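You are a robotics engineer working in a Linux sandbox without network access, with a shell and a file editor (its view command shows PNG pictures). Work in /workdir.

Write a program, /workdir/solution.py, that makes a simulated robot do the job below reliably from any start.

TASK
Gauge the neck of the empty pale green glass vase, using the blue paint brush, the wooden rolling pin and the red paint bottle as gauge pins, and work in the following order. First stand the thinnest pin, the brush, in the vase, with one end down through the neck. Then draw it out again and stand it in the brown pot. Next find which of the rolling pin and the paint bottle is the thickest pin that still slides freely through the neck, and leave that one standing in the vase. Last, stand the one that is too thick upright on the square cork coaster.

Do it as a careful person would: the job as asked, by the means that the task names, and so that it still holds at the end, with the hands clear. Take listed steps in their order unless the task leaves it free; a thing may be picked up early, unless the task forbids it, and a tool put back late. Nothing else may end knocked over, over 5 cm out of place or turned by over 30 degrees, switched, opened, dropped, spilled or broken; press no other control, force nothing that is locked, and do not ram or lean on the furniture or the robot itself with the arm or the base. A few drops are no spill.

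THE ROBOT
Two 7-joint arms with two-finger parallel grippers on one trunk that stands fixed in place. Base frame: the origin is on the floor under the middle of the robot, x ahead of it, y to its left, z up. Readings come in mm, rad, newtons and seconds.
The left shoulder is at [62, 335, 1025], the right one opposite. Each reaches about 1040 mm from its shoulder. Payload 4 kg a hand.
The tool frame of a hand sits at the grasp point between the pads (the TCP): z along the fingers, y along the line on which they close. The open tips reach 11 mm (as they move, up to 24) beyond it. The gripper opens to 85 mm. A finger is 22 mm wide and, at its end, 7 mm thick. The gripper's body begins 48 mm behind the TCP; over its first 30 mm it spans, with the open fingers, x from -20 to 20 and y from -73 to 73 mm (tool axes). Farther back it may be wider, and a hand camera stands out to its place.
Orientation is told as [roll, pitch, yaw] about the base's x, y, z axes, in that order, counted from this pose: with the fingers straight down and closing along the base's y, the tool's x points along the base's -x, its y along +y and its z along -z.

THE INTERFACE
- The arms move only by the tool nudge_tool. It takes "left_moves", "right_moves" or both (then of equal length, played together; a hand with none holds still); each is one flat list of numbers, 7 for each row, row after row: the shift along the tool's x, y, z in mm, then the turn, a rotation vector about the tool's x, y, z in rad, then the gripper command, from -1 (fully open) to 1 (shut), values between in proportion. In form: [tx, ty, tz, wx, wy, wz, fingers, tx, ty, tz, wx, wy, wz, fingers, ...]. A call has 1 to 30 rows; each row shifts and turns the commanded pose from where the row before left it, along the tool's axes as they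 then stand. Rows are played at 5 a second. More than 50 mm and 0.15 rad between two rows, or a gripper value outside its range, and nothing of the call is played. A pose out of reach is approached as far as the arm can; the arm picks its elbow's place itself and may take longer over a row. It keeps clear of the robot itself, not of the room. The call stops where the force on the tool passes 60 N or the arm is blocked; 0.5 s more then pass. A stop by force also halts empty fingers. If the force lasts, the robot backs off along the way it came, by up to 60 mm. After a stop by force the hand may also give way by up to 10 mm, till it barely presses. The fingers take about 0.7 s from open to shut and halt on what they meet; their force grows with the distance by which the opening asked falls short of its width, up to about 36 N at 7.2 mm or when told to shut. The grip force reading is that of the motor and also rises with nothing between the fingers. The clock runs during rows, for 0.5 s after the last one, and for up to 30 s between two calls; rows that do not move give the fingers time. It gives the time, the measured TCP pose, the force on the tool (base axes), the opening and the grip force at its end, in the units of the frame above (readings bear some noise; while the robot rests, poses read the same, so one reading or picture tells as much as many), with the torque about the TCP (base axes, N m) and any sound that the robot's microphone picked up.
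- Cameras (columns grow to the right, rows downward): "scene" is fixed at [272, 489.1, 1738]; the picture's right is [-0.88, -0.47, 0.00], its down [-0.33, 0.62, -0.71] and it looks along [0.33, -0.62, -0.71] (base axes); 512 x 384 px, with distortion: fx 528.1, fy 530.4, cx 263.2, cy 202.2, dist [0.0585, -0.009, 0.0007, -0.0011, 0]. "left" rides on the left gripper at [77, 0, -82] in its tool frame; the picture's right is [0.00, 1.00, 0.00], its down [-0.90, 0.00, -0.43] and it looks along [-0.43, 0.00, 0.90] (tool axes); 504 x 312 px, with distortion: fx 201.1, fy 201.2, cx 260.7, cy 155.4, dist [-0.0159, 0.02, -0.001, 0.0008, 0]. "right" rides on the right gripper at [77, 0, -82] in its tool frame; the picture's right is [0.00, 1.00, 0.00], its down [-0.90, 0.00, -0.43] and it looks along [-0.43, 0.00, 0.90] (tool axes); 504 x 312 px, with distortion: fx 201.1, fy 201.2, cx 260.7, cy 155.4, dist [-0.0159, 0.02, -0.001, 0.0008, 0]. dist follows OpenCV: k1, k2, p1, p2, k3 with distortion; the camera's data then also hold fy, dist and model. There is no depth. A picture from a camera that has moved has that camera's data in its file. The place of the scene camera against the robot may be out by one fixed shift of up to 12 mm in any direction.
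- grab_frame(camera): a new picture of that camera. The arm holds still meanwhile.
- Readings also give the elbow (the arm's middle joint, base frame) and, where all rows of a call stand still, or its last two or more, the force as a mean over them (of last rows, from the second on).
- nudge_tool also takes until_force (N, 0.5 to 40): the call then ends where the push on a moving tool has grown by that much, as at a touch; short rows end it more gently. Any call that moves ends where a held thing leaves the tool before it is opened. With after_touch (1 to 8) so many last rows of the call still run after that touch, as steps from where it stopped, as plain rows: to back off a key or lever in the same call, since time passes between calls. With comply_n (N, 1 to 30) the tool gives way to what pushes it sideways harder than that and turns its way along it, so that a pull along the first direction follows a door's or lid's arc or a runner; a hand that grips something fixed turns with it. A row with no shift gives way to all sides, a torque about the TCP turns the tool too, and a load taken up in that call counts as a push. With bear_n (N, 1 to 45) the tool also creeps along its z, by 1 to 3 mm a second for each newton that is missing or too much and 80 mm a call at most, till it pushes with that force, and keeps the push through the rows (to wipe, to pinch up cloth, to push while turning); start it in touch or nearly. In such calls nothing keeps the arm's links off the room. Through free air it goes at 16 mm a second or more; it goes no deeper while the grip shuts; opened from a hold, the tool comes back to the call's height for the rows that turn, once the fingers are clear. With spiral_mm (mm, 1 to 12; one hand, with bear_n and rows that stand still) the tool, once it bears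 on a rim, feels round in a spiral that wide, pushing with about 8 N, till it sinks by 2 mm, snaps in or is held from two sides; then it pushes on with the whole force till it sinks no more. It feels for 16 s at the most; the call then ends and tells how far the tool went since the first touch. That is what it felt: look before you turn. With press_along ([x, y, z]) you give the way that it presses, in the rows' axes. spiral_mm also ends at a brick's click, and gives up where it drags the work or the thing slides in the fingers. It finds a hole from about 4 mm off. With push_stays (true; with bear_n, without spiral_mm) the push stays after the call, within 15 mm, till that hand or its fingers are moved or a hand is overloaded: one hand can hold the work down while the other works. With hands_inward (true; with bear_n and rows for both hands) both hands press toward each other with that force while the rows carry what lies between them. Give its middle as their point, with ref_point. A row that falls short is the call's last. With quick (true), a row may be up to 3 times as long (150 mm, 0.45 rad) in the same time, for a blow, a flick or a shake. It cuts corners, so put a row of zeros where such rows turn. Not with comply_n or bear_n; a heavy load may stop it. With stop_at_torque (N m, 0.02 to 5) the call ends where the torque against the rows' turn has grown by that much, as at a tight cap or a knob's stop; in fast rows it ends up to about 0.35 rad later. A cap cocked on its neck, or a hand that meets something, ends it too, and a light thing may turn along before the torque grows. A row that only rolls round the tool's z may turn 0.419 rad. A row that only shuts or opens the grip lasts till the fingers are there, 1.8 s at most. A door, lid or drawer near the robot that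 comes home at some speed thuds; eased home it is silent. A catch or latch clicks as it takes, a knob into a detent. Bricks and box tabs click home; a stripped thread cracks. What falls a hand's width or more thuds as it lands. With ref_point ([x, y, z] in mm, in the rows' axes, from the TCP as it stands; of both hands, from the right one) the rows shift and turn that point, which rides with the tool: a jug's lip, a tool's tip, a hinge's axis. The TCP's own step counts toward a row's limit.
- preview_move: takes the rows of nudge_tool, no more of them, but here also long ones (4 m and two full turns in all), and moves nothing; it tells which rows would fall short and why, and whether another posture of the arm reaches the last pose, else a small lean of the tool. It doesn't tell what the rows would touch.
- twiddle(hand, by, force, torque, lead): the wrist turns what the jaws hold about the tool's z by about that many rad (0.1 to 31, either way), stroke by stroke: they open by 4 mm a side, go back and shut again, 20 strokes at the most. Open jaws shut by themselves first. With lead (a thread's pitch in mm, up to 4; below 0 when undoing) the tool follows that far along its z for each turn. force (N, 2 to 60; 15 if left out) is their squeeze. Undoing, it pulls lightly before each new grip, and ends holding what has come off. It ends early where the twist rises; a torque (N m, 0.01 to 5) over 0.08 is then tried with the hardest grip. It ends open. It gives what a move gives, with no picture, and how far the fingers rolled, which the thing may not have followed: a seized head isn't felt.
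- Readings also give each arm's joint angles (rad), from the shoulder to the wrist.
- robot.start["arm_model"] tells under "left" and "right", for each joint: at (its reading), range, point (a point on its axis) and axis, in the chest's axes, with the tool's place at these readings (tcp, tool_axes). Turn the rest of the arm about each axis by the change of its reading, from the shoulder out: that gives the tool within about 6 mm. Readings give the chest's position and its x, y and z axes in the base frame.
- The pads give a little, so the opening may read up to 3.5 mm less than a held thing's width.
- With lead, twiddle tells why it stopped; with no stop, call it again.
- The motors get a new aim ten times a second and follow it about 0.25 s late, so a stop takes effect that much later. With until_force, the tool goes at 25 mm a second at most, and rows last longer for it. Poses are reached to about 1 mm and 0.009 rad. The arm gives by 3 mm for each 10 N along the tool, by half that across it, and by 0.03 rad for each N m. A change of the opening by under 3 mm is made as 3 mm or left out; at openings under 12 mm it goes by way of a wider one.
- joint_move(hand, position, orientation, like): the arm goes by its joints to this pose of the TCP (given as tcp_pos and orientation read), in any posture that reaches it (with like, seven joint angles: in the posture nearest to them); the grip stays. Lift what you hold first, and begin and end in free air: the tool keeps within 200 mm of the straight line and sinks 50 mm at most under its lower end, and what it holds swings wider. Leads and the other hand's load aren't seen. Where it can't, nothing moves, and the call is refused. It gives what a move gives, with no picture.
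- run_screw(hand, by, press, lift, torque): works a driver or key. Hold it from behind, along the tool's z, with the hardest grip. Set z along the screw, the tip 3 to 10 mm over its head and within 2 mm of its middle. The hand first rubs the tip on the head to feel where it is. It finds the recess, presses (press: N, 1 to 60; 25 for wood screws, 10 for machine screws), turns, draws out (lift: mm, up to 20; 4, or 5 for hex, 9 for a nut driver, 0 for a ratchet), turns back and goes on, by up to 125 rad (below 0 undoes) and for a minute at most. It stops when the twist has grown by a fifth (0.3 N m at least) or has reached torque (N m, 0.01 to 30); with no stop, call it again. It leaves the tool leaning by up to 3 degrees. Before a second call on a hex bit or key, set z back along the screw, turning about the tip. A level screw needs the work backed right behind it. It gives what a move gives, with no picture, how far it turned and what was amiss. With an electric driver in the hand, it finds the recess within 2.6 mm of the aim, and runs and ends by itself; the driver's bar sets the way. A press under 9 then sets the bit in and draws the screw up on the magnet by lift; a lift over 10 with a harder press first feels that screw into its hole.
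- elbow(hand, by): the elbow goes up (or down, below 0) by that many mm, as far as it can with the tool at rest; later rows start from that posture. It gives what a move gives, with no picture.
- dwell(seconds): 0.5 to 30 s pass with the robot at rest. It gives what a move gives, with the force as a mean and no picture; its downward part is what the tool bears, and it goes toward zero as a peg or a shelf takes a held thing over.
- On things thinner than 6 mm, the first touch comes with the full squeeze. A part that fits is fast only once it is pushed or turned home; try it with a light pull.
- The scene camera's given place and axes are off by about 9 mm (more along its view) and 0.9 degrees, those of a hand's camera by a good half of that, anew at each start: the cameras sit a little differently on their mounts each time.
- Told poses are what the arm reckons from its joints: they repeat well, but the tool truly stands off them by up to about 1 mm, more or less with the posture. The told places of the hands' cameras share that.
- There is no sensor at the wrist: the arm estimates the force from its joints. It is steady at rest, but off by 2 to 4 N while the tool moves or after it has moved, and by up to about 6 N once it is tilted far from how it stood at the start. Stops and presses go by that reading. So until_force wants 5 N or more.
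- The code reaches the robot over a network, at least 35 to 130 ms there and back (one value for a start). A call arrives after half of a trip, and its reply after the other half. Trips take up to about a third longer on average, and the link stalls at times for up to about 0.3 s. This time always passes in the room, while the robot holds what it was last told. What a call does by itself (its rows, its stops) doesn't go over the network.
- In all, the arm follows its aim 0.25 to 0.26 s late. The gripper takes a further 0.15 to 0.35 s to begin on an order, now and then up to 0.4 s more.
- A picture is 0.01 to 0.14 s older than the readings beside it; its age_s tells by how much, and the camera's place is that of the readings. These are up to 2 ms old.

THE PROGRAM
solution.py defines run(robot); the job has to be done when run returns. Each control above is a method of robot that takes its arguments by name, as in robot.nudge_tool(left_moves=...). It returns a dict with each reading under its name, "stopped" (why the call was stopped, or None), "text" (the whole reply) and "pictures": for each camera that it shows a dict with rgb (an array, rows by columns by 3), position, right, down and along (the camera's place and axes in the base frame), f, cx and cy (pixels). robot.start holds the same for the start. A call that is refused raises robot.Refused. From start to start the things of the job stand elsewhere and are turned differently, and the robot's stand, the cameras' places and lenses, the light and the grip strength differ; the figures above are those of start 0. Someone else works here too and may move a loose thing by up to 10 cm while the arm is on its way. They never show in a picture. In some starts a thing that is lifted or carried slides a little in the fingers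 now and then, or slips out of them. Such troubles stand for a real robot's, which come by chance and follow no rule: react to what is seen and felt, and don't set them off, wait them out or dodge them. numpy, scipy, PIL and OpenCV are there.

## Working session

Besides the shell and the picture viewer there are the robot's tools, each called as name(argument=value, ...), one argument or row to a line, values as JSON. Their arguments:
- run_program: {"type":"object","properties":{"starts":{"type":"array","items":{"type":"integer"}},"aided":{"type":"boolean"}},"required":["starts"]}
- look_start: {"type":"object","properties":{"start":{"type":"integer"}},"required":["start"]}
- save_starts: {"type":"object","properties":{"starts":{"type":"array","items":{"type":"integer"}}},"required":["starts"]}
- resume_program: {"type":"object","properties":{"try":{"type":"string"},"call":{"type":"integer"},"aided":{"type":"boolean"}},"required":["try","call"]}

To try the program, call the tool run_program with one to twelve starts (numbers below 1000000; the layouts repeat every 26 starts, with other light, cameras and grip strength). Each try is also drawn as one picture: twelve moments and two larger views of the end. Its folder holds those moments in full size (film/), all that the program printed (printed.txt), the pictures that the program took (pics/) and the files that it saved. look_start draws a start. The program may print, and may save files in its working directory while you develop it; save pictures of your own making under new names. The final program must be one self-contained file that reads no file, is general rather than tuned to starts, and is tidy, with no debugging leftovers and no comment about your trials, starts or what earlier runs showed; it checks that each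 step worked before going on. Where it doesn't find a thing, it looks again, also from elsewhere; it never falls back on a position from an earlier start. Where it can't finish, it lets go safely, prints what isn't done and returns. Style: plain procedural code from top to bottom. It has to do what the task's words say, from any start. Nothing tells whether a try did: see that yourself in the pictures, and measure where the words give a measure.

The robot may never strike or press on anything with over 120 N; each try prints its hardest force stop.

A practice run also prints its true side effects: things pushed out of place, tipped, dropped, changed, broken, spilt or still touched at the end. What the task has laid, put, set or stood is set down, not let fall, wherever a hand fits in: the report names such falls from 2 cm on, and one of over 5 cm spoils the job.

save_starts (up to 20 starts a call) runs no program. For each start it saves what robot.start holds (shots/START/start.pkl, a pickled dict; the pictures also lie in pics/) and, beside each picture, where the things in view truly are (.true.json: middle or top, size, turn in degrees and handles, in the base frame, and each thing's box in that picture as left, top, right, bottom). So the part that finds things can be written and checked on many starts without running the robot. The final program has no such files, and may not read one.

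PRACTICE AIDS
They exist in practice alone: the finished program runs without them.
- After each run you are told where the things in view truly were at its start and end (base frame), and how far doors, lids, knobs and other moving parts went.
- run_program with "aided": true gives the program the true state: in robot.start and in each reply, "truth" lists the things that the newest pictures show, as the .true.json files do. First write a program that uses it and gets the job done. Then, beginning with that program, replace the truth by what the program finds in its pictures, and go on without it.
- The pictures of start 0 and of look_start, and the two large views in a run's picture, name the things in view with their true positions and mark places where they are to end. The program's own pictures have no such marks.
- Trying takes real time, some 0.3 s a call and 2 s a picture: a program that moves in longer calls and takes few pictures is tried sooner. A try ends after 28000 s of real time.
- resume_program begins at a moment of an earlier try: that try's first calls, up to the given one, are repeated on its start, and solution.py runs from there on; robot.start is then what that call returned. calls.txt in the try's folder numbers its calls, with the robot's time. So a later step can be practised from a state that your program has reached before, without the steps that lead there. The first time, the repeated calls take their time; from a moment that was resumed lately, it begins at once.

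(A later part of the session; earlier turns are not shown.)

```bash
cd /workdir; sed -n '/> stand/,$p' runs/012_start11/trace.txt | grep -v 'watch\|joint\|back_off' | cut -c1-240 | sed 's/stopped in row.*the force/STOP force/' | head -90
```

```text
> stand ['brush', 'vase'] # 42
LOOK 1 #45 2.2s pot [0,-1,-1] s0.95 d0.4 | vas [0,1,-1] s0.95 d0.3 | coa [1,-1,-1] s0.95 d0.6 | bot [1,-1,-1] s0.83 d0.4 t0/0 | rol [1,0,-1] s1.00 d0.4 t90/0 | bru [1,-1,0] s0.85 d0.6 t90/0
> pick ['brush', 'vase'] # 45
> plan_pick ['brush', 'vase'] # 45
  plan right c2.9 h172 dip-0 dn e0 r6
  #51 t92 nudge r n1 ufNone [ 690.8 -133.1 1030.8] F [-0.9  0.   0.1] w 28.4 0.1 q [0.3 0.9 0.  0.5 0.1 1.7 0.5] 
  #52 t93 nudge r n2 ufNone [ 690.8 -133.1 1030.8] F [-0.8  0.   0.1] w 28.4 0.0 q [0.3 0.9 0.  0.5 0.1 1.7 0.5] 
LOOK 2 #55 2.3s pot [-1,-1,-1] s0.66 d0.4 | vas UNSEEN [0,1,-1] s0.07 d4.4 | coa [2,-1,-1] s0.97 d0.4 | bot [1,-2,-1] s0.55 d0.9 t0/0 | rol [0,0,-1] s0.96 d0.4 t90/0 | bru [0,-1,0] s0.93 d0.4 t90/0
  #56 t96 nudge r n8 uf9.0 [ 693.2 -136.8  997.5] F [-1.8  0.1 -0.3] w 28.4 0.1 q [0.3 0.9 0.  0.6 0.1 1.6 0.5] 
LOOK 3 #59 2.0s pot [-1,-1,-1] s0.70 d0.4 | vas UNSEEN [0,1,-1] s0.05 d4.4 | coa [2,-1,-1] s0.92 d0.7 | bot [1,-2,-1] s0.54 d1.1 t0/0 | rol [0,1,-1] s0.96 d0.4 t90/0 | bru [-1,-1,0] s0.90 d0.5 t90/0
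  #60 t100 nudge r n9 uf9.0 [ 695.1 -138.5  961.7] F [-1.1  0.1  0.8] w 28.4 0.0 q [ 0.3  0.9 -0.   0.7  0.1  1.5  0.5] 
> feel_down ['right', 16] # 60
  #61 t103 nudge r n21 uf5.0 [ 695.  -138.2  955.4] F [-2.5 -1.3  1.4] w 28.4 0.4 q [ 0.3  0.9 -0.   0.7  0.1  1.5  0.5] STOP force on the tool changed by as much as was asked; the commanded pose now lies on t
< feel_down True
  #62 t104 nudge r n1 ufNone [ 694.8 -138.6  956.2] F [-2.2 -0.7  0.3] w 28.4 0.0 q [ 0.3  0.9 -0.   0.7  0.1  1.5  0.5] 
LOOK 4 #65 3.1s pot [-1,-1,-1] s0.70 d0.4 | vas UNSEEN [0,1,-1] s0.07 d7.7 | coa [2,-1,-1] s0.98 d0.7 | bot [1,-1,-1] s0.50 d0.4 t0/0 | rol [0,1,-1] s0.89 d0.4 t90/0 | bru [0,-1,0] s0.87 d0.6 t90/0
  #66 t106 nudge r n1 ufNone [ 694.8 -138.6  956.1] F [-1.9 -0.7  0.6] w 7.6 21.6 q [ 0.3  0.9 -0.   0.7  0.1  1.5  0.5] 
  #67 t107 nudge r n2 ufNone [ 694.8 -138.6  956.1] F [-1.9 -0.7  0.7] w 7.6 21.2 q [ 0.3  0.9 -0.   0.7  0.1  1.5  0.5] 
  #68 t110 nudge r n14 uf13.0 [ 694.7 -138.6 1026.7] F [-1.8 -0.6 -1.1] w 7.6 21.3 q [0.3 0.9 0.  0.5 0.1 1.7 0.5] 
> carry ['vase'] # 68
!  carry the brush slipped out of the fingers
!  stand the brush slipped out of the fingers
  #74 t118 nudge r n1 ufNone [ 679.2 -110.3 1028.6] F [-0.5  0.2 -0.3] w 26.1 0.1 q [ 0.3  0.9 -0.   0.5 -0.   1.7  0.4] 
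  #75 t119 nudge r n2 ufNone [ 679.2 -110.3 1028.6] F [-0.5  0.2 -0.3] w 26.1 0.1 q [ 0.3  0.9 -0.   0.5 -0.   1.7  0.4] 
  #76 t125 nudge r n15 uf9.0 [ 675.3 -113.9 1087.1] F [-0.3  0.3 -1. ] w 26.1 0.0 q [ 0.3  1.   1.1  0.  -1.1  2.1  0.4] 
  #77 t126 nudge r n1 ufNone [ 675.3 -113.8 1086.9] F [-0.3  0.2 -0.9] w 85.1 0.0 q [ 0.3  1.   1.1  0.  -1.1  2.1  0.4] 
  #78 t127 nudge r n2 ufNone [ 675.3 -113.8 1086.9] F [-0.4  0.3 -1. ] w 85.1 0.1 q [ 0.3  1.   1.1  0.  -1.1  2.1  0.4] 
> stand ['brush', 'vase'] # 78
LOOK 5 #81 1.9s pot [0,0,-1] s0.85 d0.3 | vas [0,0,-1] s0.91 d0.3 | coa [2,-2,-1] s0.92 d0.5 | bot [1,-1,-1] s0.72 d0.6 t0/0 | rol [0,0,-1] s0.99 d0.4 t90/0 | bru [0,-1,1] s0.67 d0.5 t90/30
> pick ['brush', 'vase'] # 81
> plan_pick ['brush', 'vase'] # 81
  plan right c3.7 h174 dip7 dn e0 r0
  #87 t143 nudge r n1 ufNone [ 681.4 -134.3 1030.5] F [-0.1  0.5 -0.4] w 27.7 0.1 q [ 0.3  0.8  0.   0.7 -0.1  1.5  0.5] 
  #88 t144 nudge r n2 ufNone [ 681.4 -134.3 1030.5] F [-0.1  0.4 -0.4] w 27.7 0.0 q [ 0.3  0.8  0.   0.7 -0.1  1.5  0.5] 
LOOK 6 #91 2.3s pot [-1,0,-1] s0.64 d0.5 | vas [0,0,-1] s1.00 d0.5 | coa [2,-2,-1] s0.98 d0.6 | bot [1,-1,-1] s0.56 d0.7 t0/0 | rol [0,0,-1] s0.92 d0.4 t90/0 | bru [-1,-1,1] s0.92 d0.4 t90/30
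  #92 t147 nudge r n8 uf9.0 [ 683.8 -131.1  997.1] F [ 0.3 -0.4  0.4] w 27.7 0.0 q [ 0.3  0.8  0.   0.8 -0.1  1.4  0.5] 
LOOK 7 #95 2.8s pot [-1,0,-1] s0.61 d0.5 | vas [0,0,-1] s1.00 d0.5 | coa [2,-1,-1] s0.90 d0.6 | bot [1,-2,-1] s0.61 d0.7 t0/0 | rol [0,1,-1] s0.90 d0.4 t90/0 | bru [-1,-1,1] s0.94 d0.5 t90/30
  #96 t150 nudge r n9 uf9.0 [ 686.7 -128.   960.8] F [-1.2  1.3  0.2] w 27.7 0.0 q [ 0.3  0.8  0.   0.9 -0.1  1.3  0.5] 
> feel_down ['right', 16] # 96
  #97 t154 nudge r n21 uf5.0 [ 685.8 -128.3  954.7] F [-0.5  0.1  1. ] w 27.7 0.2 q [ 0.3  0.8  0.   0.9 -0.1  1.3  0.5] STOP force on the tool changed by as much as was asked; the commanded pose now lies on t
< feel_down True
  #98 t155 nudge r n1 ufNone [ 687.1 -127.9  955.8] F [-0.4  0.8 -0.5] w 27.7 0.0 q [ 0.3  0.8  0.   0.9 -0.1  1.3  0.5] 
LOOK 8 #101 2.1s pot [-1,0,-1] s0.62 d0.7 | vas [0,0,-1] s0.98 d0.5 | coa [2,-1,-1] s0.98 d0.6 | bot [1,-1,-1] s0.60 d0.4 t0/0 | rol [0,1,-1] s0.84 d0.5 t90/0 | bru [-1,-1,1] s0.92 d0.5 t90/30
  #102 t157 nudge r n1 ufNone [ 686.9 -128.   956.1] F [-1.2  0.6  0.1] w 7.6 22.0 q [ 0.3  0.8 -0.   0.9 -0.1  1.3  0.5] 
  #103 t158 nudge r n2 ufNone [ 686.9 -127.9  956.1] F [-0.3  1.1  0.5] w 7.6 21.2 q [ 0.3  0.8 -0.   0.9 -0.1  1.3  0.5] 
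  #104 t161 nudge r n14 uf13.0 [ 686.5 -128.2 1011.4] F [-0.1  0.5  0.4] w 0.0 17.7 q [ 0.3  0.8 -0.   0.7 -0.1  1.5  0.5] stopped in row 12 (right hand): the held thing left the tool; the commanded pose is now the measured one
!  pick the brush slipped out of the fingers
!  stand the brush slipped out of the fingers
  #105 t162 nudge r n1 ufNone [ 686.6 -128.2 1011.6] F [-0.1  0.5  0.4] w 26.1 0.0 q [ 0.3  0.8 -0.   0.7 -0.1  1.5  0.5] 
  #106 t163 nudge r n2 ufNone [ 686.6 -128.2 1011.6] F [-0.1  0.5  0.4] w 26.1 0.1 q [ 0.3  0.8 -0.   0.7 -0.1  1.5  0.5] 
  #107 t167 nudge r n15 uf9.0 [ 680.3 -135.5 1085.3] F [-0.4  1.2  0.3] w 26.1 0.0 q [ 0.3  0.8 -0.   0.4 -0.1  1.8  0.5] 
  #108 t168 nudge r n1 ufNone [ 680.2 -135.  1085.3] F [0.6 0.6 0. ] w 85.1 0.0 q [ 0.3  0.8 -0.   0.4 -0.1  1.8  0.5] 
  #109 t169 nudge r n2 ufNone [ 680.2 -135.  1085.3] F [ 0.5  0.6 -0.1] w 85.1 0.0 q [ 0.3  0.8 -0.   0.4 -0.1  1.8  0.5] 
> stand ['brush', 'vase'] # 109
LOOK 9 #112 1.9s pot [0,0,-1] s0.64 d0.5 | vas [0,0,-1] s0.81 d0.4 | coa [2,-2,-1] s1.00 d0.4 | bot [1,-1,-1] s0.64 d0.5 t0/0 | rol [0,0,-1] s0.97 d0.3 t90/0 | bru [-1,-2,1] s0.92 d0.4 t90/30
> pick ['brush', 'vase'] # 112
> plan_pick ['brush', 'vase'] # 112
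  plan right c3.3 h174 dip7 up e0 r0
  #116 t184 nudge r n1 ufNone [ 680.1 -143.1 1030.2] F [ 0.3 -0.1 -0.1] w 28.1 0.1 q [ 0.3  0.8  0.1  0.7 -0.1  1.5 -2.6] 
  #117 t184 nudge r n2 ufNone [ 680.1 -143.1 1030.2] F [ 0.3 -0.1 -0.1] w 28.1 0.1 q [ 0.3  0.8  0.1  0.7 -0.1  1.5 -2.6] 
LOOK 10 #120 2.1s pot [-1,0,-1] s0.73 d0.6 | vas [1,0,-1] s0.80 d0.4 | coa [1,-2,-1] s0.94 d0.7 | bot [1,-2,-1] s0.83 d0.4 t0/0 | rol [0,-1,-1] s0.96 d0.3 t90/0 | bru [1,-2,1] s0.94 d0.4 t90/30
  #121 t188 nudge r n8 uf9.0 [ 685.  -139.   997.3] F [-0.3 -0.1 -0.5] w 28.1 0.1 q [ 0.3  0.8  0.1  0.8 -0.1  1.5 -2.6] 
LOOK 11 #124 2.6s pot [-1,0,-1] s0.73 d0.6 | vas [0,0,-1] s0.80 d0.4 | coa [1,-1,-1] s0.91 d0.6 | bot [1,-1,-1] s0.78 d0.4 t0/0 | rol [1,0,-1] s0.96 d0.3 t90/0 | bru [-49,-2,1] s0.49 d0.7 t90/30
  #125 t191 nudge r n9 uf9.0 [ 688.3 -134.9  962.1] F [-1.   0.8 -0.1] w 28.1 0.1 q [ 0.3  0.8  0.   0.9 -0.1  1.3 -2.6] 
> feel_down ['right', 16] # 125
  #126 t194 nudge r n20 uf5.0 [ 688.9 -134.9  954.5] F [ 0.  -0.1  2.4] w 28.1 0.2 q [ 0.3  0.8  0.   0.9 -0.1  1.3 -2.6] STOP force on the tool changed by as much as was asked; the commanded pose now lies on 
< feel_down True
  #127 t195 nudge r n1 ufNone [ 688.8 -135.1  955.8] F [-0.6 -0.6  1. ] w 28.1 0.2 q [ 0.3  0.8  0.   0.9 -0.1  1.3 -2.6] 
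LOOK 12 #130 1.9s pot [-1,0,-1] s0.73 d0.6 | vas [0,0,-1] s0.94 d0.5 | coa [1,-1,-1] s0.98 d0.6 | bot [1,-2,-1] s0.81 d0.3 t0/0 | rol [1,0,-1] s0.88 d0.4 t90/0 | bru [0,0,1] s0.81 d0.6 t90/30
!  pick the brush has moved
!  stand the brush has moved
  #131 t200 nudge r n16 uf9.0 [ 682.1 -142.  1030.8] F [-0.7 -1.  -0.6] w 28.1 0.0 q [ 0.3  0.8  0.   0.7 -0.1  1.5 -2.6] 
  #132 t201 nudge r n1 ufNone [ 682.1 -142.  1030.8] F [-0.8 -1.  -0.6] w 84.8 0.0 q [ 0.3  0.8  0.   0.7 -0.1  1.5 -2.6] 
  #133 t202 nudge r n2 ufNone [ 682.1 -142.  1030.8] F [-0.8 -1.  -0.6] w 84.8 0.0 q [ 0.3  0.8  0.   0.7 -0.1  1.5 -2.6] 
> stand ['brush', 'vase'] # 133
LOOK 13 #136 2.5s pot [-1,0,-1] s0.68 d0.6 | vas [0,0,-1] s0.80 d0.5 | coa [1,-1,-1] s0.96 d0.7 | bot [1,-2,-1] s0.83 d0.4 t0/0 | rol [0,-1,-1] s0.94 d0.2 t90/0 | bru [0,-1,1] s0.94 d0.4 t90/30
> pick ['brush', 'vase'] # 136
> plan_pick ['brush', 'vase'] # 136
  plan right c8.8 h174 dip7 up e0 r12
  #139 t209 nudge r n1 ufNone [ 728.6 -128.8 1032.1] F [-2.  -0.4 -1.1] w 27.7 0.0 q [ 0.4  0.9  0.   0.6  0.1  1.5 -2.6] 
  #140 t210 nudge r n2 ufNone [ 728.6 -128.9 1032. ] F [-2.  -0.4 -1.1] w 27.7 0.1 q [ 0.4  0.9  0.   0.6  0.1  1.5 -2.6] 
LOOK 14 #143 3.4s pot [-2,-1,-1] s0.60 d0.5 | vas [0,0,-1] s0.93 d0.4 | coa [1,-1,-1] s0.97 d0.5 | bot [1,-1,-1] s0.74 d0.4 t0/0 | rol [0,0,-1] s0.97 d0.4 t90/0 | bru [0,-1,1] s0.98 d0.4 t90/30
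  #144 t213 nudge r n8 uf9.0 [ 736.6 -130.4  999.3] F [-1.4  0.5 -1.3] w 27.7 0.1 q [ 0.3  0.9  0.   0.6  0.1  1.4 -2.6] 
LOOK 15 #147 2.1s pot [-2,-1,-1] s0.60 d0.5 | vas [0,0,-1] s0.93 d0.3 | coa [1,-1,-1] s0.97 d0.6 | bot [1,-1,-1] s0.71 d0.4 t0/0 | rol [0,0,-1] s0.98 d0.4 t90/0 | bru [0,-1,1] s0.97 d0.3 t90/30
  #148 t216 nudge r n9 uf9.0 [ 745.5 -132.4  964.6] F [-1.4  1.6 -0.3] w 27.7 0.0 q [ 0.3  0.9  0.   0.7  0.1  1.3 -2.6] 
> feel_down ['right', 16] # 148
  #149 t220 nudge r n20 uf5.0 [ 745.4 -131.8  957.7] F [-2.   0.   0.7] w 27.7 0.0 q [ 0.3  0.9  0.   0.7  0.1  1.3 -2.6] STOP force on the tool changed by as much as was asked; the commanded pose now lies on 
< feel_down True
  #150 t220 nudge r n1 ufNone [ 745.4 -131.9  958.8] F [-2.1 -0.4 -0.3] w 27.7 0.1 q [ 0.3  0.9  0.   0.7  0.1  1.3 -2.6] 
LOOK 16 #153 3.8s pot [-2,-1,-1] s0.60 d0.5 | vas [0,0,-1] s0.94 d0.3 | coa [1,-1,-1] s0.93 d0.7 | bot [1,-1,-1] s0.60 d0.4 t0/0 | rol [0,0,-1] s0.86 d0.4 t90/0 | bru [0,-1,1] s0.93 d0.3 t90/30
```

```bash
cd /workdir; ls; wc -l src/*; cat src/a_base.py src/h_handle.py
```

```text
build.sh
dev
pics
runs
shots
solution.py
src
start0
  203 src/a_base.py
   75 src/b_kin.py
  124 src/c_clear.py
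  186 src/d_move.py
  241 src/e_see.py
  119 src/f_find.py
  143 src/f_look.py
  181 src/g_plan.py
  183 src/h_handle.py
  130 src/i_job.py
 1585 total
"""Gauge the neck of a glass vase with a brush, a rolling pin and a paint bottle.

Lengths are in mm and angles in rad. A pose is a 4 x 4 matrix in the base frame.
The frame of a thing sits in the middle of its foot, with z along its axis.
"""
import itertools
import warnings
from types import SimpleNamespace

import cv2
import numpy as np
from scipy.sparse.csgraph import dijkstra
from scipy.spatial.distance import cdist
from scipy.spatial.transform import Rotation

HANDS = ("left", "right")
CAMERAS = HANDS + ("scene",)
OTHER = {"left": "right", "right": "left"}
X, Y, Z = np.eye(3)
FINGERS_DOWN = np.diag([-1.0, 1.0, -1.0])
OPEN = 85.0

# Outlines of the round things, as (height, radius) from the foot up.
PROFILE = {
    "brush": [(0, 2), (130, 4.4), (180, 4.2), (208, 3.4), (217, 4.4), (230, 0.5)],
    "rolling pin": [(0, 15.5), (2, 17), (278, 17), (280, 15.5)],
    "bottle": [(0, 21.4), (4, 22.2), (80, 24.6), (106, 24.7), (116, 22.9), (134, 13), (153, 13), (156, 4), (172, 2.5)],
    "vase": [(0, 19), (15, 36.2), (28, 41.9), (42, 42), (56, 41), (70, 36), (84, 28.9), (98, 24), (108, 24),
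             (122, 27.7), (136, 33.2)],
    "pot": [(0, 30.9), (35, 30.5), (60, 33), (70, 34.4)],
}
# The parts of each thing that show a telling colour, as colour and range of heights.
COLOURS = {
    "brush": [("blue", 0, 180), ("dark", 208, 230)],
    "rolling pin": [("wood", 0, 280)],
    "bottle": [("red", 0, 18), ("red", 85, 132)],
    "vase": [("green", 0, 136)],
    "pot": [("dark", 0, 70)],
    "coaster": [("cork", 0, 4)],
}
PINS = ("brush", "rolling pin", "bottle")
THINGS = ("pot", "vase", "coaster", "bottle", "rolling pin", "brush")
COASTER_HALF, COASTER_TOP = 45.0, 4.0
VESSELS = ("vase", "pot")
VESSEL_FLOOR = 5.0
# The height and the inner radius of each vessel's narrowest opening.
NECK = {"vase": (103.0, 22.0), "pot": (70.0, 31.0)}
# How far off the middle the brush's foot comes to rest, and how far the brush then leans.
BRUSH_LEAN = {"vase": (13.0, 0.28), "pot": (22.0, 0.6)}

# Heights of the grasp over the pin's lower end, how far the TCP stays back from the pin's axis,
# and by how many degrees the fingers point toward that end.
GRASPS = {"brush": ((172,), 14, (-30, -15, -7, 0, 7, 15, 30, 45)),
          "rolling pin": ((175, 200, 225), 6, (-30, -15, 0, 15, 30, 42)),
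          "bottle": ((98,), 0, (-15, 0, 15, 30, 42))}
GRIP_WIDTH = {"brush": 8.0, "rolling pin": 34.0, "bottle": 49.0}
TIP_ROOM = {"brush": 0.8, "rolling pin": 4.0, "bottle": 4.0}
# How far a hand stays back from a grasp for its first and its second look, and how high it lifts.
HOVER, NEAR, LIFT = 75.0, 42.0, 70.0
# The bottle is too short to be lowered to the vase's floor; its foot is tried down to this height.
BOTTLE_TRIAL = 85.0
GOALS = {"brush": "pot", "rolling pin": "vase", "bottle": "coaster"}

# The cabinet's frame sits in the middle of its top, with x toward the wall.
CABINET_HALF = np.array([300.0, 183.0])
CABINET_HEIGHT = 930.0
WALL_GAP = 5.0
SEAMS = ((-281.0, -164.8), (291.0, 164.8))

# The first views of the room in front: hand, spot looked at, distance, and heading, dip and roll in degrees.
SURVEY = (("left", (650, 60), 560, -50, 50, 0), ("right", (680, -20), 400, 10, 60, 80),
          ("right", (720, -80), 360, 20, 72, 0), ("right", (680, -20), 400, 40, 55, -70),
          ("right", (680, -20), 560, 45, 50, 0), ("left", (640, 60), 400, -20, 60, -80),
          ("left", (600, 100), 360, -30, 72, 0), ("left", (640, 40), 400, -45, 55, 70),
          ("left", (650, 60), 560, -50, 50, 0))

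# Forces in N that count as a sought touch and as running into something.
TOUCH, GUARD = 5.0, 9.0
TRIES = 8

# The scatter of edges in pixels, and the most doubt in mm with which a thing counts as clearly seen.
EDGE_NOISE, SHARP = 1.0, 2.5
# How freely a fit may shift a thing along and turn it about three axes.
RESTING = (30, 30, 0.01, 1e-5, 1e-5, 0.3)
LEANING = (4, 4, 3, 0.08, 0.08, 0.08)
GRIPPED = (3, 0.3, 3, 0.005, 0.04, 0.005)
FIRM = (1.2, 1.2, 1.2, 0.008, 0.008, 0.008)


class Trouble(Exception):
    """A step did not work out."""


# ---------------------------------------------------------------- geometry

def unit(vectors):
    return vectors / np.maximum(np.linalg.norm(vectors, axis=-1, keepdims=True), 1e-12)


def turn(rotation_vectors):
    vectors = np.asarray(rotation_vectors, float)
    matrices = Rotation.from_rotvec(vectors.reshape(-1, 3)).as_matrix()
    return matrices.reshape(vectors.shape[:-1] + (3, 3))


def about(axis, angles):
    return turn(np.asarray(angles, float)[..., None] * axis)


def turn_vector(matrices):
    vectors = Rotation.from_matrix(matrices.reshape(-1, 3, 3)).as_rotvec()
    return vectors.reshape(matrices.shape[:-2] + (3,))


def frame(position=(0, 0, 0), rotation=np.eye(3)):
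    position, rotation = np.asarray(position, float), np.asarray(rotation, float)
    pose = np.zeros(np.broadcast_shapes(position.shape[:-1], rotation.shape[:-2]) + (4, 4))
    pose[..., :3, :3], pose[..., :3, 3], pose[..., 3, 3] = rotation, position, 1
    return pose


def spin(axis, angles):
    return frame(rotation=about(axis, angles))


def inverse(pose):
    rotation = np.swapaxes(pose[..., :3, :3], -1, -2)
    return frame(-(rotation @ pose[..., :3, 3:])[..., 0], rotation)


def apply(pose, points):
    return points @ np.swapaxes(pose[..., :3, :3], -1, -2) + pose[..., None, :3, 3]


def shifted(pose, shift):
    return frame(pose[..., :3, 3] + shift, pose[..., :3, :3])


def along(position, axis):
    """Poses at these positions whose z points along these axes."""
    axis = unit(np.asarray(axis, float))
    heading = np.arctan2(axis[..., 1], axis[..., 0])
    tilt = np.arccos(np.clip(axis[..., 2], -1, 1))
    return frame(position, about(Z, heading) @ about(Y, tilt))


def between(start, end, count):
    """So many poses in even steps from just after the start up to the end."""
    shares = np.linspace(0, 1, count + 1)[1:, None]
    twist = turn_vector(end[..., :3, :3] @ np.swapaxes(start[..., :3, :3], -1, -2))
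    position = start[..., None, :3, 3] + (end - start)[..., None, :3, 3] * shares
    return frame(position, turn(twist[..., None, :] * shares) @ start[..., None, :3, :3])


def swung(rotation, axis):
    """The rotation turned by the shortest way so that its z points along the axis."""
    hinge = np.cross(rotation[..., 2], axis)
    return about(unit(hinge), np.arctan2(np.linalg.norm(hinge, axis=-1), rotation[..., 2] @ axis)) @ rotation


def grid(*values):
    """All combinations of the values, as one array for each kind of value."""
    return [column.ravel() for column in np.meshgrid(*values, indexing="ij")]


def length_of(name):
    return COASTER_TOP if name == "coaster" else PROFILE[name][-1][0]


def radius_at(name, height):
    return np.interp(height, *np.transpose(PROFILE[name]))


def radius_of(name):
    return COASTER_HALF * 2 ** 0.5 if name == "coaster" else max(r for _, r in PROFILE[name])


def upended(name):
    """The frame at a thing's other end."""
    return frame(Z * length_of(name), about(X, np.pi))


def tilt_of(pose):
    return np.arccos(np.clip(pose[..., 2, 2], -1, 1))


def is_lying(pose):
    return abs(pose[2, 2]) < 0.27


def axis_points(name, pose, count=2):
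    return apply(pose, np.linspace(0, length_of(name), count)[:, None] * Z)


def apart(name, pose, other):
    """How far the ends of a thing lie from each other in two poses."""
    ends, other_ends = axis_points(name, pose), axis_points(name, other)
    distance = np.linalg.norm(ends - other_ends, axis=-1).max(-1)
    if name == "rolling pin":
        return np.minimum(distance, np.linalg.norm(ends - other_ends[..., ::-1, :], axis=-1).max(-1))
    return distance


# ---------------------------------------------------------------- handling

def approach(cell, hand, chain, points, side):
    """Bring the hand to the first of these postures, with the other hand out of its way and watching.

    Says whether there was a way.
    """
    route = find_route(cell, hand, chain[0], alone=True)
    if route is None:
        return False
    coming = np.vstack([np.linspace(a, b, 10) for a, b in itertools.pairwise(route)] + [chain[::-1]])
    if not watch(cell, OTHER[hand], points, coming, side):
        return False
    follow_route(cell, hand, route)
    return True


def feel_down(cell, hand, depth):
    """Lower the hand slowly, by so much at most; says whether it met something."""
    move_along(cell, hand, [shifted(tool_of(cell, hand), -depth * Z)], 0.8, until_force=TOUCH)
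    return bool(cell.reading["stopped"])


def check_unmoved(cell, before):
    """Raise where a thing is no longer where the plan had it."""
    for name, pose in before.items():
        if name != cell.held and apart(name, pose, cell.things[name]) > 12:
            raise Trouble(f"the {name} has moved")


def adjusted_grasp(cell, name, plan, planned_at):
    """The plan's grasp, carried over to where the pin is seen now."""
    pose = cell.things[name]
    if pose[:3, 2] @ planned_at[:3, 2] < 0:
        pose = pose @ upended(name)
    cell.things[name] = frame(pose[:3, 3], swung(planned_at[:3, :3], pose[:3, 2]))
    return pick_paths(cell, name, plan.tool[None], plan.end[None], np.array([plan.roll]))[0, 2]


def reach_round(cell, name, plan):
    """Take the hovering hand in until the pin is between its fingers, looking on the way."""
    hand, before = plan.hand, dict(cell.things)
    opening = opening_for(name, before[name])
    feels_top = name == "brush" and is_lying(before[name])
    set_fingers(cell, hand, opening)
    for stops in ((HOVER, NEAR), (NEAR, 6 * feels_top)):
        find(cell, [name], hand, plan.chain[::-1])
        check_unmoved(cell, before)
        grasp = adjusted_grasp(cell, name, plan, before[name])
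        if not move_along(cell, hand, [grasp @ frame(-back * Z) for back in stops], 5.0, until_force=GUARD):
            raise Trouble(f"the hand met something on its way to the {name}")
    if feels_top and feel_down(cell, hand, 16):
        rise = tip_reach(GRIP_WIDTH[name]) - tip_reach(opening) + TIP_ROOM[name]
        move_along(cell, hand, [shifted(tool_of(cell, hand), rise * Z)])
    look(cell)
    check_unmoved(cell, {name: before[name]})


def between_pads(in_hand):
    """A pin's pose in the tool frame once the pads have centred it."""
    axis = unit(in_hand[:3, 2] * [1, 0, 1])
    nearest = -in_hand[:3, 3] @ in_hand[:3, 2]
    middle = (in_hand[:3, 3] + nearest * in_hand[:3, 2]) * [1, 0, 1]
    return frame(middle - nearest * axis, swung(in_hand[:3, :3], axis))


def held_foot(cell):
    """The held pin's lower end in the tool frame, with x toward where the fingers point."""
    ends = [cell.in_hand] if cell.held == "bottle" else [cell.in_hand, cell.in_hand @ upended(cell.held)]
    foot = max(ends, key=lambda end: np.linalg.norm(end[:3, 3]))
    ahead = unit(Z - foot[2, 2] * foot[:3, 2])
    return frame(foot[:3, 3], np.column_stack([ahead, np.cross(foot[:3, 2], ahead), foot[:3, 2]]))


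def lift(cell):
    """Lift the held pin clear, through the neck if it is in a vessel; says whether it came free."""
    tool, foot, vessel = tool_of(cell, cell.holder), held_foot(cell), vessel_of(cell, cell.held)
    path = lifted_out(cell, vessel, tool @ foot) @ inverse(foot) if vessel else [shifted(tool, LIFT * Z)]
    return move_along(cell, cell.holder, path, 5.0, until_force=GUARD + 4)


def pick(cell, name, place):
    """Take up a pin in a grasp that suits the place where it is to go."""
    pose = cell.things[name]
    for plan in plan_pick(cell, name, place) or plan_pick(cell, name, "top"):
        side = None if is_lying(pose) else forward(cell.arms[plan.hand], plan.chain[2:3])[0][0, :3, 1]
        if approach(cell, plan.hand, plan.chain, axis_points(name, pose, 8), side):
            break
    else:
        raise Trouble(f"the {name} cannot be reached")
    reach_round(cell, name, plan)
    set_fingers(cell, plan.hand, 0.0)
    if not -5 < opening_of(cell, plan.hand) - GRIP_WIDTH[name] < 4:
        raise Trouble(f"the fingers did not close on the {name}")
    cell.held, cell.holder = name, plan.hand
    cell.in_hand = between_pads(inverse(tool_of(cell, plan.hand)) @ cell.things[name])
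    if not lift(cell):
        raise Trouble(f"the {name} did not come free")


def carry(cell, place):
    """Bring the held pin over the place; gives the postures down from there and the pose of rest, if it can."""
    name, hand = cell.held, cell.holder
    options = place_options(cell, hand, name, place, inverse(held_foot(cell))[None])
    costs = options.costs + 0.25 * np.linalg.norm(options.chains[:, 0] - joints_of(cell, hand), axis=1)
    for best in np.argsort(costs + cell.mishaps * 0.3 * cell.dice.uniform(size=len(costs)))[:8]:
        chain, rest = options.chains[best], options.rests[best]
        hover = forward(cell.arms[hand], chain[:1])[0][0]
        points = np.vstack([axis_points(name, hover @ cell.in_hand, 6), apply(rest, np.outer([0, 40, 80], Z))])
        if approach(cell, hand, chain, points, hover[:3, 1]):
            return SimpleNamespace(place=place, chain=chain, rest=rest, before=dict(cell.things))
    return None


def way_down(cell, target):
    """The pose of rest and the tool's path there, for how the pin is held and where the place is seen now."""
    place, rest = target.place, target.rest
    if place != "top":
        rest = shifted(rest, cell.things[place][:3, 3] - target.before[place][:3, 3])
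    return rest, place_paths(cell, place, rest[None], inverse(held_foot(cell))[None])[0]


def line_up(cell, target):
    """Bring the held pin, by sight, to just over the rim or the spot where it is to go."""
    name, hand = cell.held, cell.holder
    sunk, lowest = 0, 22 if target.place in VESSELS else LIFT - 22
    for _ in range(6):
        find(cell, [name, target.place], hand, target.chain[::-1])
        check_unmoved(cell, target.before)
        hover = way_down(cell, target)[1][0]
        off = apart(name, shifted(hover, -sunk * Z) @ cell.in_hand, cell.things[name])
        if off > 60:
            break
        settled = sunk and off < 4
        sunk = lowest if off < 10 else 0
        if not move_along(cell, hand, [shifted(hover, -sunk * Z)], 5.0, until_force=GUARD):
            raise Trouble(f"the {name} met something over the {target.place}")
        if settled:
            return
    raise Trouble(f"the {name} has shifted in the fingers")


def lower(cell, target):
    """Lower the held pin to its pose of rest; gives how far above that it was stopped, or None if it met nothing."""
    name, hand, place = cell.held, cell.holder, target.place
    line_up(cell, target)
    rest, path = way_down(cell, target)
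    if name == "brush" and place in VESSELS:
        stopped = not move_along(cell, hand, path[1:-2], 4.0, until_force=GUARD)
    elif (name, place) == ("bottle", "vase"):
        stopped = feel_down(cell, hand, (tool_of(cell, hand) - path[-3])[2, 3])
    else:
        stopped = not move_along(cell, hand, [shifted(path[-3], 8 * Z)], 3.0, until_force=GUARD)
        stopped = stopped or feel_down(cell, hand, 22)
    look(cell)
    check_unmoved(cell, {other: pose for other, pose in target.before.items() if other == place})
    return (tool_of(cell, hand) @ held_foot(cell) - rest)[2, 3] if stopped else None


def let_go(cell, target):
    """Open the fingers round the pin where it rests, and take them away."""
    name, hand = cell.held, cell.holder
    cell.things[name] = way_down(cell, target)[0] @ inverse(held_foot(cell)) @ cell.in_hand
    cell.held = None
    set_fingers(cell, hand, GRIP_WIDTH[name] + 28)
    if not move_along(cell, hand, [tool_of(cell, hand) @ frame(-HOVER * Z)], 5.0, until_force=GUARD):
        raise Trouble(f"the hand met something as it left the {name}")
    set_fingers(cell, hand, OPEN)


def back_off(cell, hand):
    """Take a hand out from among the things after a mishap."""
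    if cell.held and cell.holder == hand:
        if clearance(thing_spheres(cell.held, cell.things[cell.held]), obstacles(cell)) < 12:
            lift(cell)
        return
    if cell.asked[hand] == 0:
        set_fingers(cell, hand, min(opening_of(cell, hand) + 26, OPEN))
    tool = tool_of(cell, hand)
    if clearance(placed(tool, hand_spheres(cell, hand)), obstacles(cell)) < 25:
        move_along(cell, hand, [tool @ frame(-HOVER * Z)], 5.0, until_force=GUARD)
    if cell.asked[hand] < OPEN:
        set_fingers(cell, hand, OPEN)
```

```bash
cd /workdir; cat src/i_job.py src/g_plan.py
```

```text
# ---------------------------------------------------------------- the job

def stands_at(cell, name, place):
    """Whether a pin was last seen at the place, free of the fingers."""
    pose = cell.things[name]
    if cell.held == name:
        return False
    if place in VESSELS:
        return vessel_of(cell, name) == place
    on_top = axis_points(name, pose)[:, 2].min() < cell.cabinet[2, 3] + 30 and not vessel_of(cell, name)
    if place == "top":
        return on_top and (name != "bottle" or tilt_of(pose) < 0.2)
    offset = (inverse(cell.things[place]) @ pose)[:2, 3]
    return on_top and tilt_of(pose) < 0.2 and np.abs(offset).max() < COASTER_HALF - radius_of(name)


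def bring(cell, name, place):
    """Take the pin, unless it is held already, and carry it over the place."""
    if cell.held != name:
        pick(cell, name, place)
    target = carry(cell, place)
    if target is None:
        if place != "top":
            stand(cell, name, "top")
        raise Trouble(f"the {name} could not be carried to the {place} as it was held")
    return target


def stand(cell, name, place):
    """Stand a pin at the place, and see that it stands there."""
    if cell.held != name:
        find(cell, [name, place])
        if stands_at(cell, name, place):
            return
    target = bring(cell, name, place)
    short = lower(cell, target)
    if short is None and (name != "brush" or place == "top"):
        raise Trouble(f"the {name} found no footing at the {place}")
    if short is not None and short > 15:
        raise Trouble(f"the {name} was stopped on its way down to the {place}")
    let_go(cell, target)
    find(cell, [name])
    if not stands_at(cell, name, place):
        raise Trouble(f"the {name} does not stand at the {place}")


def try_bottle(cell):
    """Try the thicker pin first: lower the bottle's foot gently into the vase until the neck stops it."""
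    if cell.held != "bottle":
        find(cell, ["bottle", "vase"])
        if stands_at(cell, "bottle", "top"):
            cell.bottle_spot = cell.things["bottle"][:3, 3]
    short = lower(cell, bring(cell, "bottle", "vase"))
    if short is None:
        raise Trouble("the neck did not stop the bottle, so no pin is too thick")
    if BOTTLE_TRIAL + short > length_of("vase") - 3:
        raise Trouble("the bottle was stopped before it entered the vase's mouth")
    print(f"The bottle is too thick: the neck stops it {length_of('vase') - BOTTLE_TRIAL - short:.0f} mm down.")
    lift(cell)


def withdraw(cell):
    for hand in HANDS:
        watch(cell, hand, whole_top(cell))


def check_result(cell):
    """With the hands clear, see that all three pins stand where they belong; put right any that doesn't."""
    if cell.held:
        stand(cell, cell.held, GOALS[cell.held])
    withdraw(cell)
    find(cell, THINGS, most_doubt=10)
    for name, place in GOALS.items():
        if not stands_at(cell, name, place):
            stand(cell, name, place)
            raise Trouble(f"the {name} had to be put right")


def insist(cell, step, *arguments):
    """Try a step again after each mishap; says whether it worked in the end."""
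    for mishaps in range(TRIES):
        cell.mishaps = mishaps
        try:
            for hand in HANDS if mishaps else ():
                back_off(cell, hand)
            step(cell, *arguments)
            return True
        except Trouble as trouble:
            print(f"Mishap: {trouble}.")
    return False


def give_up(cell):
    """Put down what is held, on a free spot or else straight below, and take the hands away."""
    if cell.held and not insist(cell, stand, cell.held, "top") and cell.held:
        cell.held = None
        tool = tool_of(cell, cell.holder)
        move_along(cell, cell.holder, [shifted(tool, (cell.cabinet - tool)[2, 3] * Z)], 2.0, until_force=TOUCH)
    for hand in HANDS:
        back_off(cell, hand)
    if cell.cabinet is not None:
        insist(cell, withdraw)


def new_cell(robot):
    """What is known about the robot and the room."""
    cell = SimpleNamespace(robot=robot, reading=robot.start, dice=np.random.default_rng(0), mishaps=0,
                           arms={hand: read_arm(robot.start, hand) for hand in HANDS},
                           asked={hand: OPEN for hand in HANDS}, whites={}, corrections={},
                           cabinet=None, things={}, held=None, holder=None, in_hand=None, bottle_spot=None)
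    cell.mounts = {hand: inverse(tool_of(cell, hand)) @ told_pose(robot.start["pictures"][hand]) for hand in HANDS}
    return cell


def run(robot):
    cell = new_cell(robot)
    steps = [("find the things", survey),
             ("stand the brush in the vase", stand, "brush", "vase"),
             ("draw the brush out and stand it in the pot", stand, "brush", "pot"),
             ("try the bottle in the neck", try_bottle),
             ("put the bottle aside", stand, "bottle", "top"),
             ("slide the rolling pin through the neck and leave it in the vase", stand, "rolling pin", "vase"),
             ("stand the bottle on the coaster", stand, "bottle", "coaster"),
             ("check the result with the hands clear", check_result)]
    for number, (words, *step) in enumerate(steps):
        if not insist(cell, *step):
            give_up(cell)
            print("Not done: " + "; ".join(step[0] for step in steps[number:]) + ".")
            return
        print(f"Done: {words}.")
# ---------------------------------------------------------------- planning

def joined(*parts):
    """Join poses and runs of poses into one path for each candidate."""
    return np.concatenate([part if part.ndim == 4 else part[:, None] for part in parts], axis=1)


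def grasps(name):
    """Tool poses in the frame of the end that is to go down, coming in along its x, and their costs."""
    heights, back, dips = GRASPS[name]
    height, dip, side = grid(heights, np.radians(dips), [0, np.pi])
    tools = frame(height[:, None] * Z, about(Y, dip) @ np.column_stack([Z, -Y, X]) @ about(Z, side))
    tools = tools @ frame(-back * Z)
    palm = body_spheres(OPEN)
    gaps = clearance(placed(tools, palm[palm[:, 2] < -86]), [], thing_spheres(name, frame(), 40))
    costs = 1.5 * (dip - 0.2) ** 2 + 0.15 * side / np.pi + (height - heights[0]) / 60
    return tools[gaps > 2], costs[gaps > 2]


def tip_height(cell, tools, opening, width):
    """How high over the cabinet the lowest corner of the finger tips comes as they close to the width."""
    corners = [(x, side * (gap / 2 + 7), tip_reach(gap)) for x in (-11, 11) for side in (-1, 1)
               for gap in (opening, width)]
    return apply(tools, np.array(corners))[..., 2].min(axis=-1) - cell.cabinet[2, 3]


def opening_for(name, pose):
    return GRIP_WIDTH[name] + (20 if name == "brush" and is_lying(pose) else 28)


def vessel_of(cell, name):
    """The vessel that a pin stands in, if any."""
    ends = axis_points(name, cell.things[name])
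    for vessel in VESSELS:
        low, high = apply(inverse(cell.things[vessel]), ends[np.argsort(ends[:, 2])])
        neck, bore = NECK[vessel]
        if low[2] < neck - 30 and high[2] > neck and np.hypot(*low[:2]) < radius_of(vessel):
            if np.hypot(*(low + (high - low) * (neck - low[2]) / (high[2] - low[2]))[:2]) < bore + 4:
                return vessel
    return None


def lifted_out(cell, vessel, foot):
    """Poses of a pin's lower end as it is set upright in the vessel's middle and drawn out."""
    base, rotation = cell.things[vessel][:3, 3], swung(foot[..., :3, :3], Z)
    upright = frame(base + (foot[..., 2, 3:] - base[2] + 8) * Z, rotation)
    out = frame(base + (length_of(vessel) + 30) * Z, rotation)
    return np.concatenate([between(foot, upright, 4), between(upright, out, 3)], axis=-3)


def pick_paths(cell, name, tools, ends, rolls):
    """Tool paths from hovering to grasping to lifting, for these grasps, lower ends and ways round the pin."""
    pose, vessel = cell.things[name], vessel_of(cell, name)
    feet = pose @ ends
    grasp = feet @ spin(Z, rolls) @ tools
    if is_lying(pose):
        room = tip_height(cell, grasp, opening_for(name, pose), GRIP_WIDTH[name]) - TIP_ROOM[name]
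        grasp = shifted(grasp, -np.minimum(room, 4 if name == "brush" else 0)[:, None] * Z)
    hover = grasp @ frame(-HOVER * Z)
    if vessel:
        lift = lifted_out(cell, vessel, feet) @ (inverse(feet) @ grasp)[:, None]
    else:
        lift = between(grasp, shifted(grasp, LIFT * Z), 2)
    return joined(hover, between(hover, grasp, 2), lift)


def rest_poses(cell, name, place):
    """Poses in which the pin's lower end may come to rest at the place, and their costs."""
    headings = np.radians(np.arange(0, 360, 20))
    if place == "top":
        return free_spots(cell, name, headings)
    base = cell.things[place][:3, 3]
    if name != "brush" or place == "coaster":
        height = COASTER_TOP if place == "coaster" else BOTTLE_TRIAL if name == "bottle" else VESSEL_FLOOR
        return frame(base + height * Z, about(Z, headings)), np.zeros(len(headings))
    heading, bearing = grid(headings, np.radians(np.arange(0, 360, 60)))
    toward = about(Z, bearing) @ X
    offset, lean = BRUSH_LEAN[place]
    rotation = about(np.cross(Z, toward), np.full(len(toward), lean)) @ about(Z, heading)
    poses = frame(base - offset * toward + (VESSEL_FLOOR + 3) * Z, rotation)
    others = [part for other, pose in cell.things.items() if other not in (name, place)
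              for part in thing_solids(other, pose)]
    gaps = clearance(placed(poses, thing_spheres(name, frame())), others + room_solids(cell))
    return poses, 1.5 * ramp(gaps, 160, 20) * (place == "pot")


def free_spots(cell, name, headings):
    """Poses on the bare top with room around them, standing for the bottle and else lying."""
    spots = apply(cell.cabinet, np.column_stack(grid(*[np.arange(70 - h, h - 69, 25) for h in CABINET_HALF], [0])))
    if name == "bottle":
        spots = np.vstack([spots, cell.bottle_spot])
        poses = frame(spots[:, None], about(Z, headings)).reshape(-1, 4, 4)
        costs = np.linalg.norm(poses[:, :3, 3] - cell.bottle_spot, axis=1) / 100
    else:
        axes = about(Z, headings) @ X
        poses = along(spots[:, None] + radius_of(name) * Z - length_of(name) / 2 * axes, axes).reshape(-1, 4, 4)
        ends = apply(inverse(cell.cabinet), axis_points(name, poses))
        costs = 3 * ramp((np.abs(ends[..., :2]) - CABINET_HALF).max(axis=(1, 2)), -50, 0)
    gaps = clearance(placed(poses, thing_spheres(name, frame())), obstacles(cell, ("cabinet", name)))
    costs = costs + 2 * ramp(gaps, 40, 5) + 100 * (gaps < 5)
    best = np.argsort(costs)[:150]
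    return poses[best], costs[best]


def place_paths(cell, place, rests, tools):
    """Tool paths from hovering to resting to backing away, for these poses of rest and grasps."""
    if place in VESSELS:
        way_in = lifted_out(cell, place, rests)[:, ::-1]
    else:
        way_in = between(rests, shifted(rests, LIFT * Z), 2)[:, ::-1]
    path = joined(way_in, rests) @ tools[:, None]
    return joined(path, between(path[:, -1], path[:, -1] @ frame(-HOVER * Z), 2))


def hand_cost(cell, paths, opening, leave_out):
    """What it costs that the open hand comes close to things along the paths."""
    gaps = np.minimum(clearance(placed(paths, body_spheres(opening)), obstacles(cell, leave_out)) - 2,
                      clearance(placed(paths, pad_spheres(opening)), obstacles(cell, leave_out + ("cabinet",))))
    gaps = gaps.min(axis=1)
    return np.where(gaps > 1, 2 * ramp(gaps, 22, 1) ** 2, np.inf)


def strokes(cell, hand, paths, costs):
    """The ways for the arm to run along the paths: joint angles at each pose, which path, and the cost."""
    arm, usable = cell.arms[hand], np.flatnonzero(np.isfinite(costs))
    joints, index = postures(arm, paths[usable, 0])
    index, chains, worst = usable[index], joints[:, None][:, :0], np.zeros(len(index))
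    solids = obstacles(cell)
    for step in range(paths.shape[1]):
        joints, arrived = track(arm, joints, paths[index, step])
        gaps = clearance(link_spheres(forward(arm, joints)[1]), solids)
        good = arrived & (strain(arm, joints) < 1) & (gaps > 25)
        worst = np.maximum(worst, 1.5 * posture_cost(arm, joints) + ramp(gaps, 70, 25))[good]
        joints, index, chains = joints[good], index[good], np.hstack([chains, joints[:, None]])[good]
    swing = np.linalg.norm(np.diff(chains, axis=1), axis=2).sum(axis=1)
    return chains, index, costs[index] + worst + 0.15 * swing


def place_options(cell, hand, name, place, tools):
    """The ways to put a pin down with each of the grasps."""
    rests, costs = rest_poses(cell, name, place)
    grasp, rest = grid(np.arange(len(tools)), np.arange(len(rests)))
    paths = place_paths(cell, place, rests[rest], tools[grasp])
    near = np.isin(np.arange(len(paths)), postures(cell.arms[hand], paths[:, -3])[1])
    grasp, rest, paths = grasp[near], rest[near], paths[near]
    costs = costs[rest] + hand_cost(cell, paths, GRIP_WIDTH[name] + 28, (name,))
    chains, index, costs = strokes(cell, hand, paths, costs)
    return SimpleNamespace(chains=chains, costs=costs, grasp=grasp[index], rests=rests[rest[index]])


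def plan_pick(cell, name, place):
    """Choose the hand, the grasp and the posture with which a pin can best be taken to the place."""
    pose = cell.things[name]
    lying = is_lying(pose)
    tools, grasp_costs = grasps(name)
    ends = np.array([frame()] if name == "bottle" else [frame(), upended(name)])
    rolls = np.radians(np.arange(-12, 13, 6) if lying else np.arange(0, 360, 15))
    grasp, end, roll = grid(np.arange(len(tools)), np.arange(len(ends)), rolls)
    paths = pick_paths(cell, name, tools[grasp], ends[end], roll)
    costs = grasp_costs[grasp] + hand_cost(cell, paths, opening_for(name, pose), (name,))
    costs += lying * 10 * roll ** 2
    if name == "brush":
        # The pads get well round the thin handle only where both finger tips lie flat on the top.
        costs += 2.0 * end + lying * (60 * roll ** 2 + 14 * np.abs(tools[grasp, 2, 2]))
    plans = []
    for hand in HANDS:
        chains, index, pick_costs = strokes(cell, hand, paths, costs)
        used, which = np.unique(grasp[index], return_inverse=True)
        if not len(used):
            continue
        options = place_options(cell, hand, name, place, tools[used])
        if not len(options.costs):
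            continue
        totals = options.costs + 0.25 * cdist(chains[:, -1], options.chains[:, 0])
        totals = pick_costs + np.where(which[:, None] == options.grasp, totals, np.inf).min(axis=1)
        totals += 0.1 * np.linalg.norm(chains[:, 0] - joints_of(cell, hand), axis=1)
        totals += cell.mishaps * 0.3 * cell.dice.uniform(size=len(totals))
        plans += [SimpleNamespace(cost=totals[i], hand=hand, chain=chains[i], tool=tools[grasp[index[i]]],
                                  end=ends[end[index[i]]], roll=roll[index[i]])
                  for i in np.argsort(totals)[:4] if np.isfinite(totals[i])]
    return sorted(plans, key=lambda plan: plan.cost)
```

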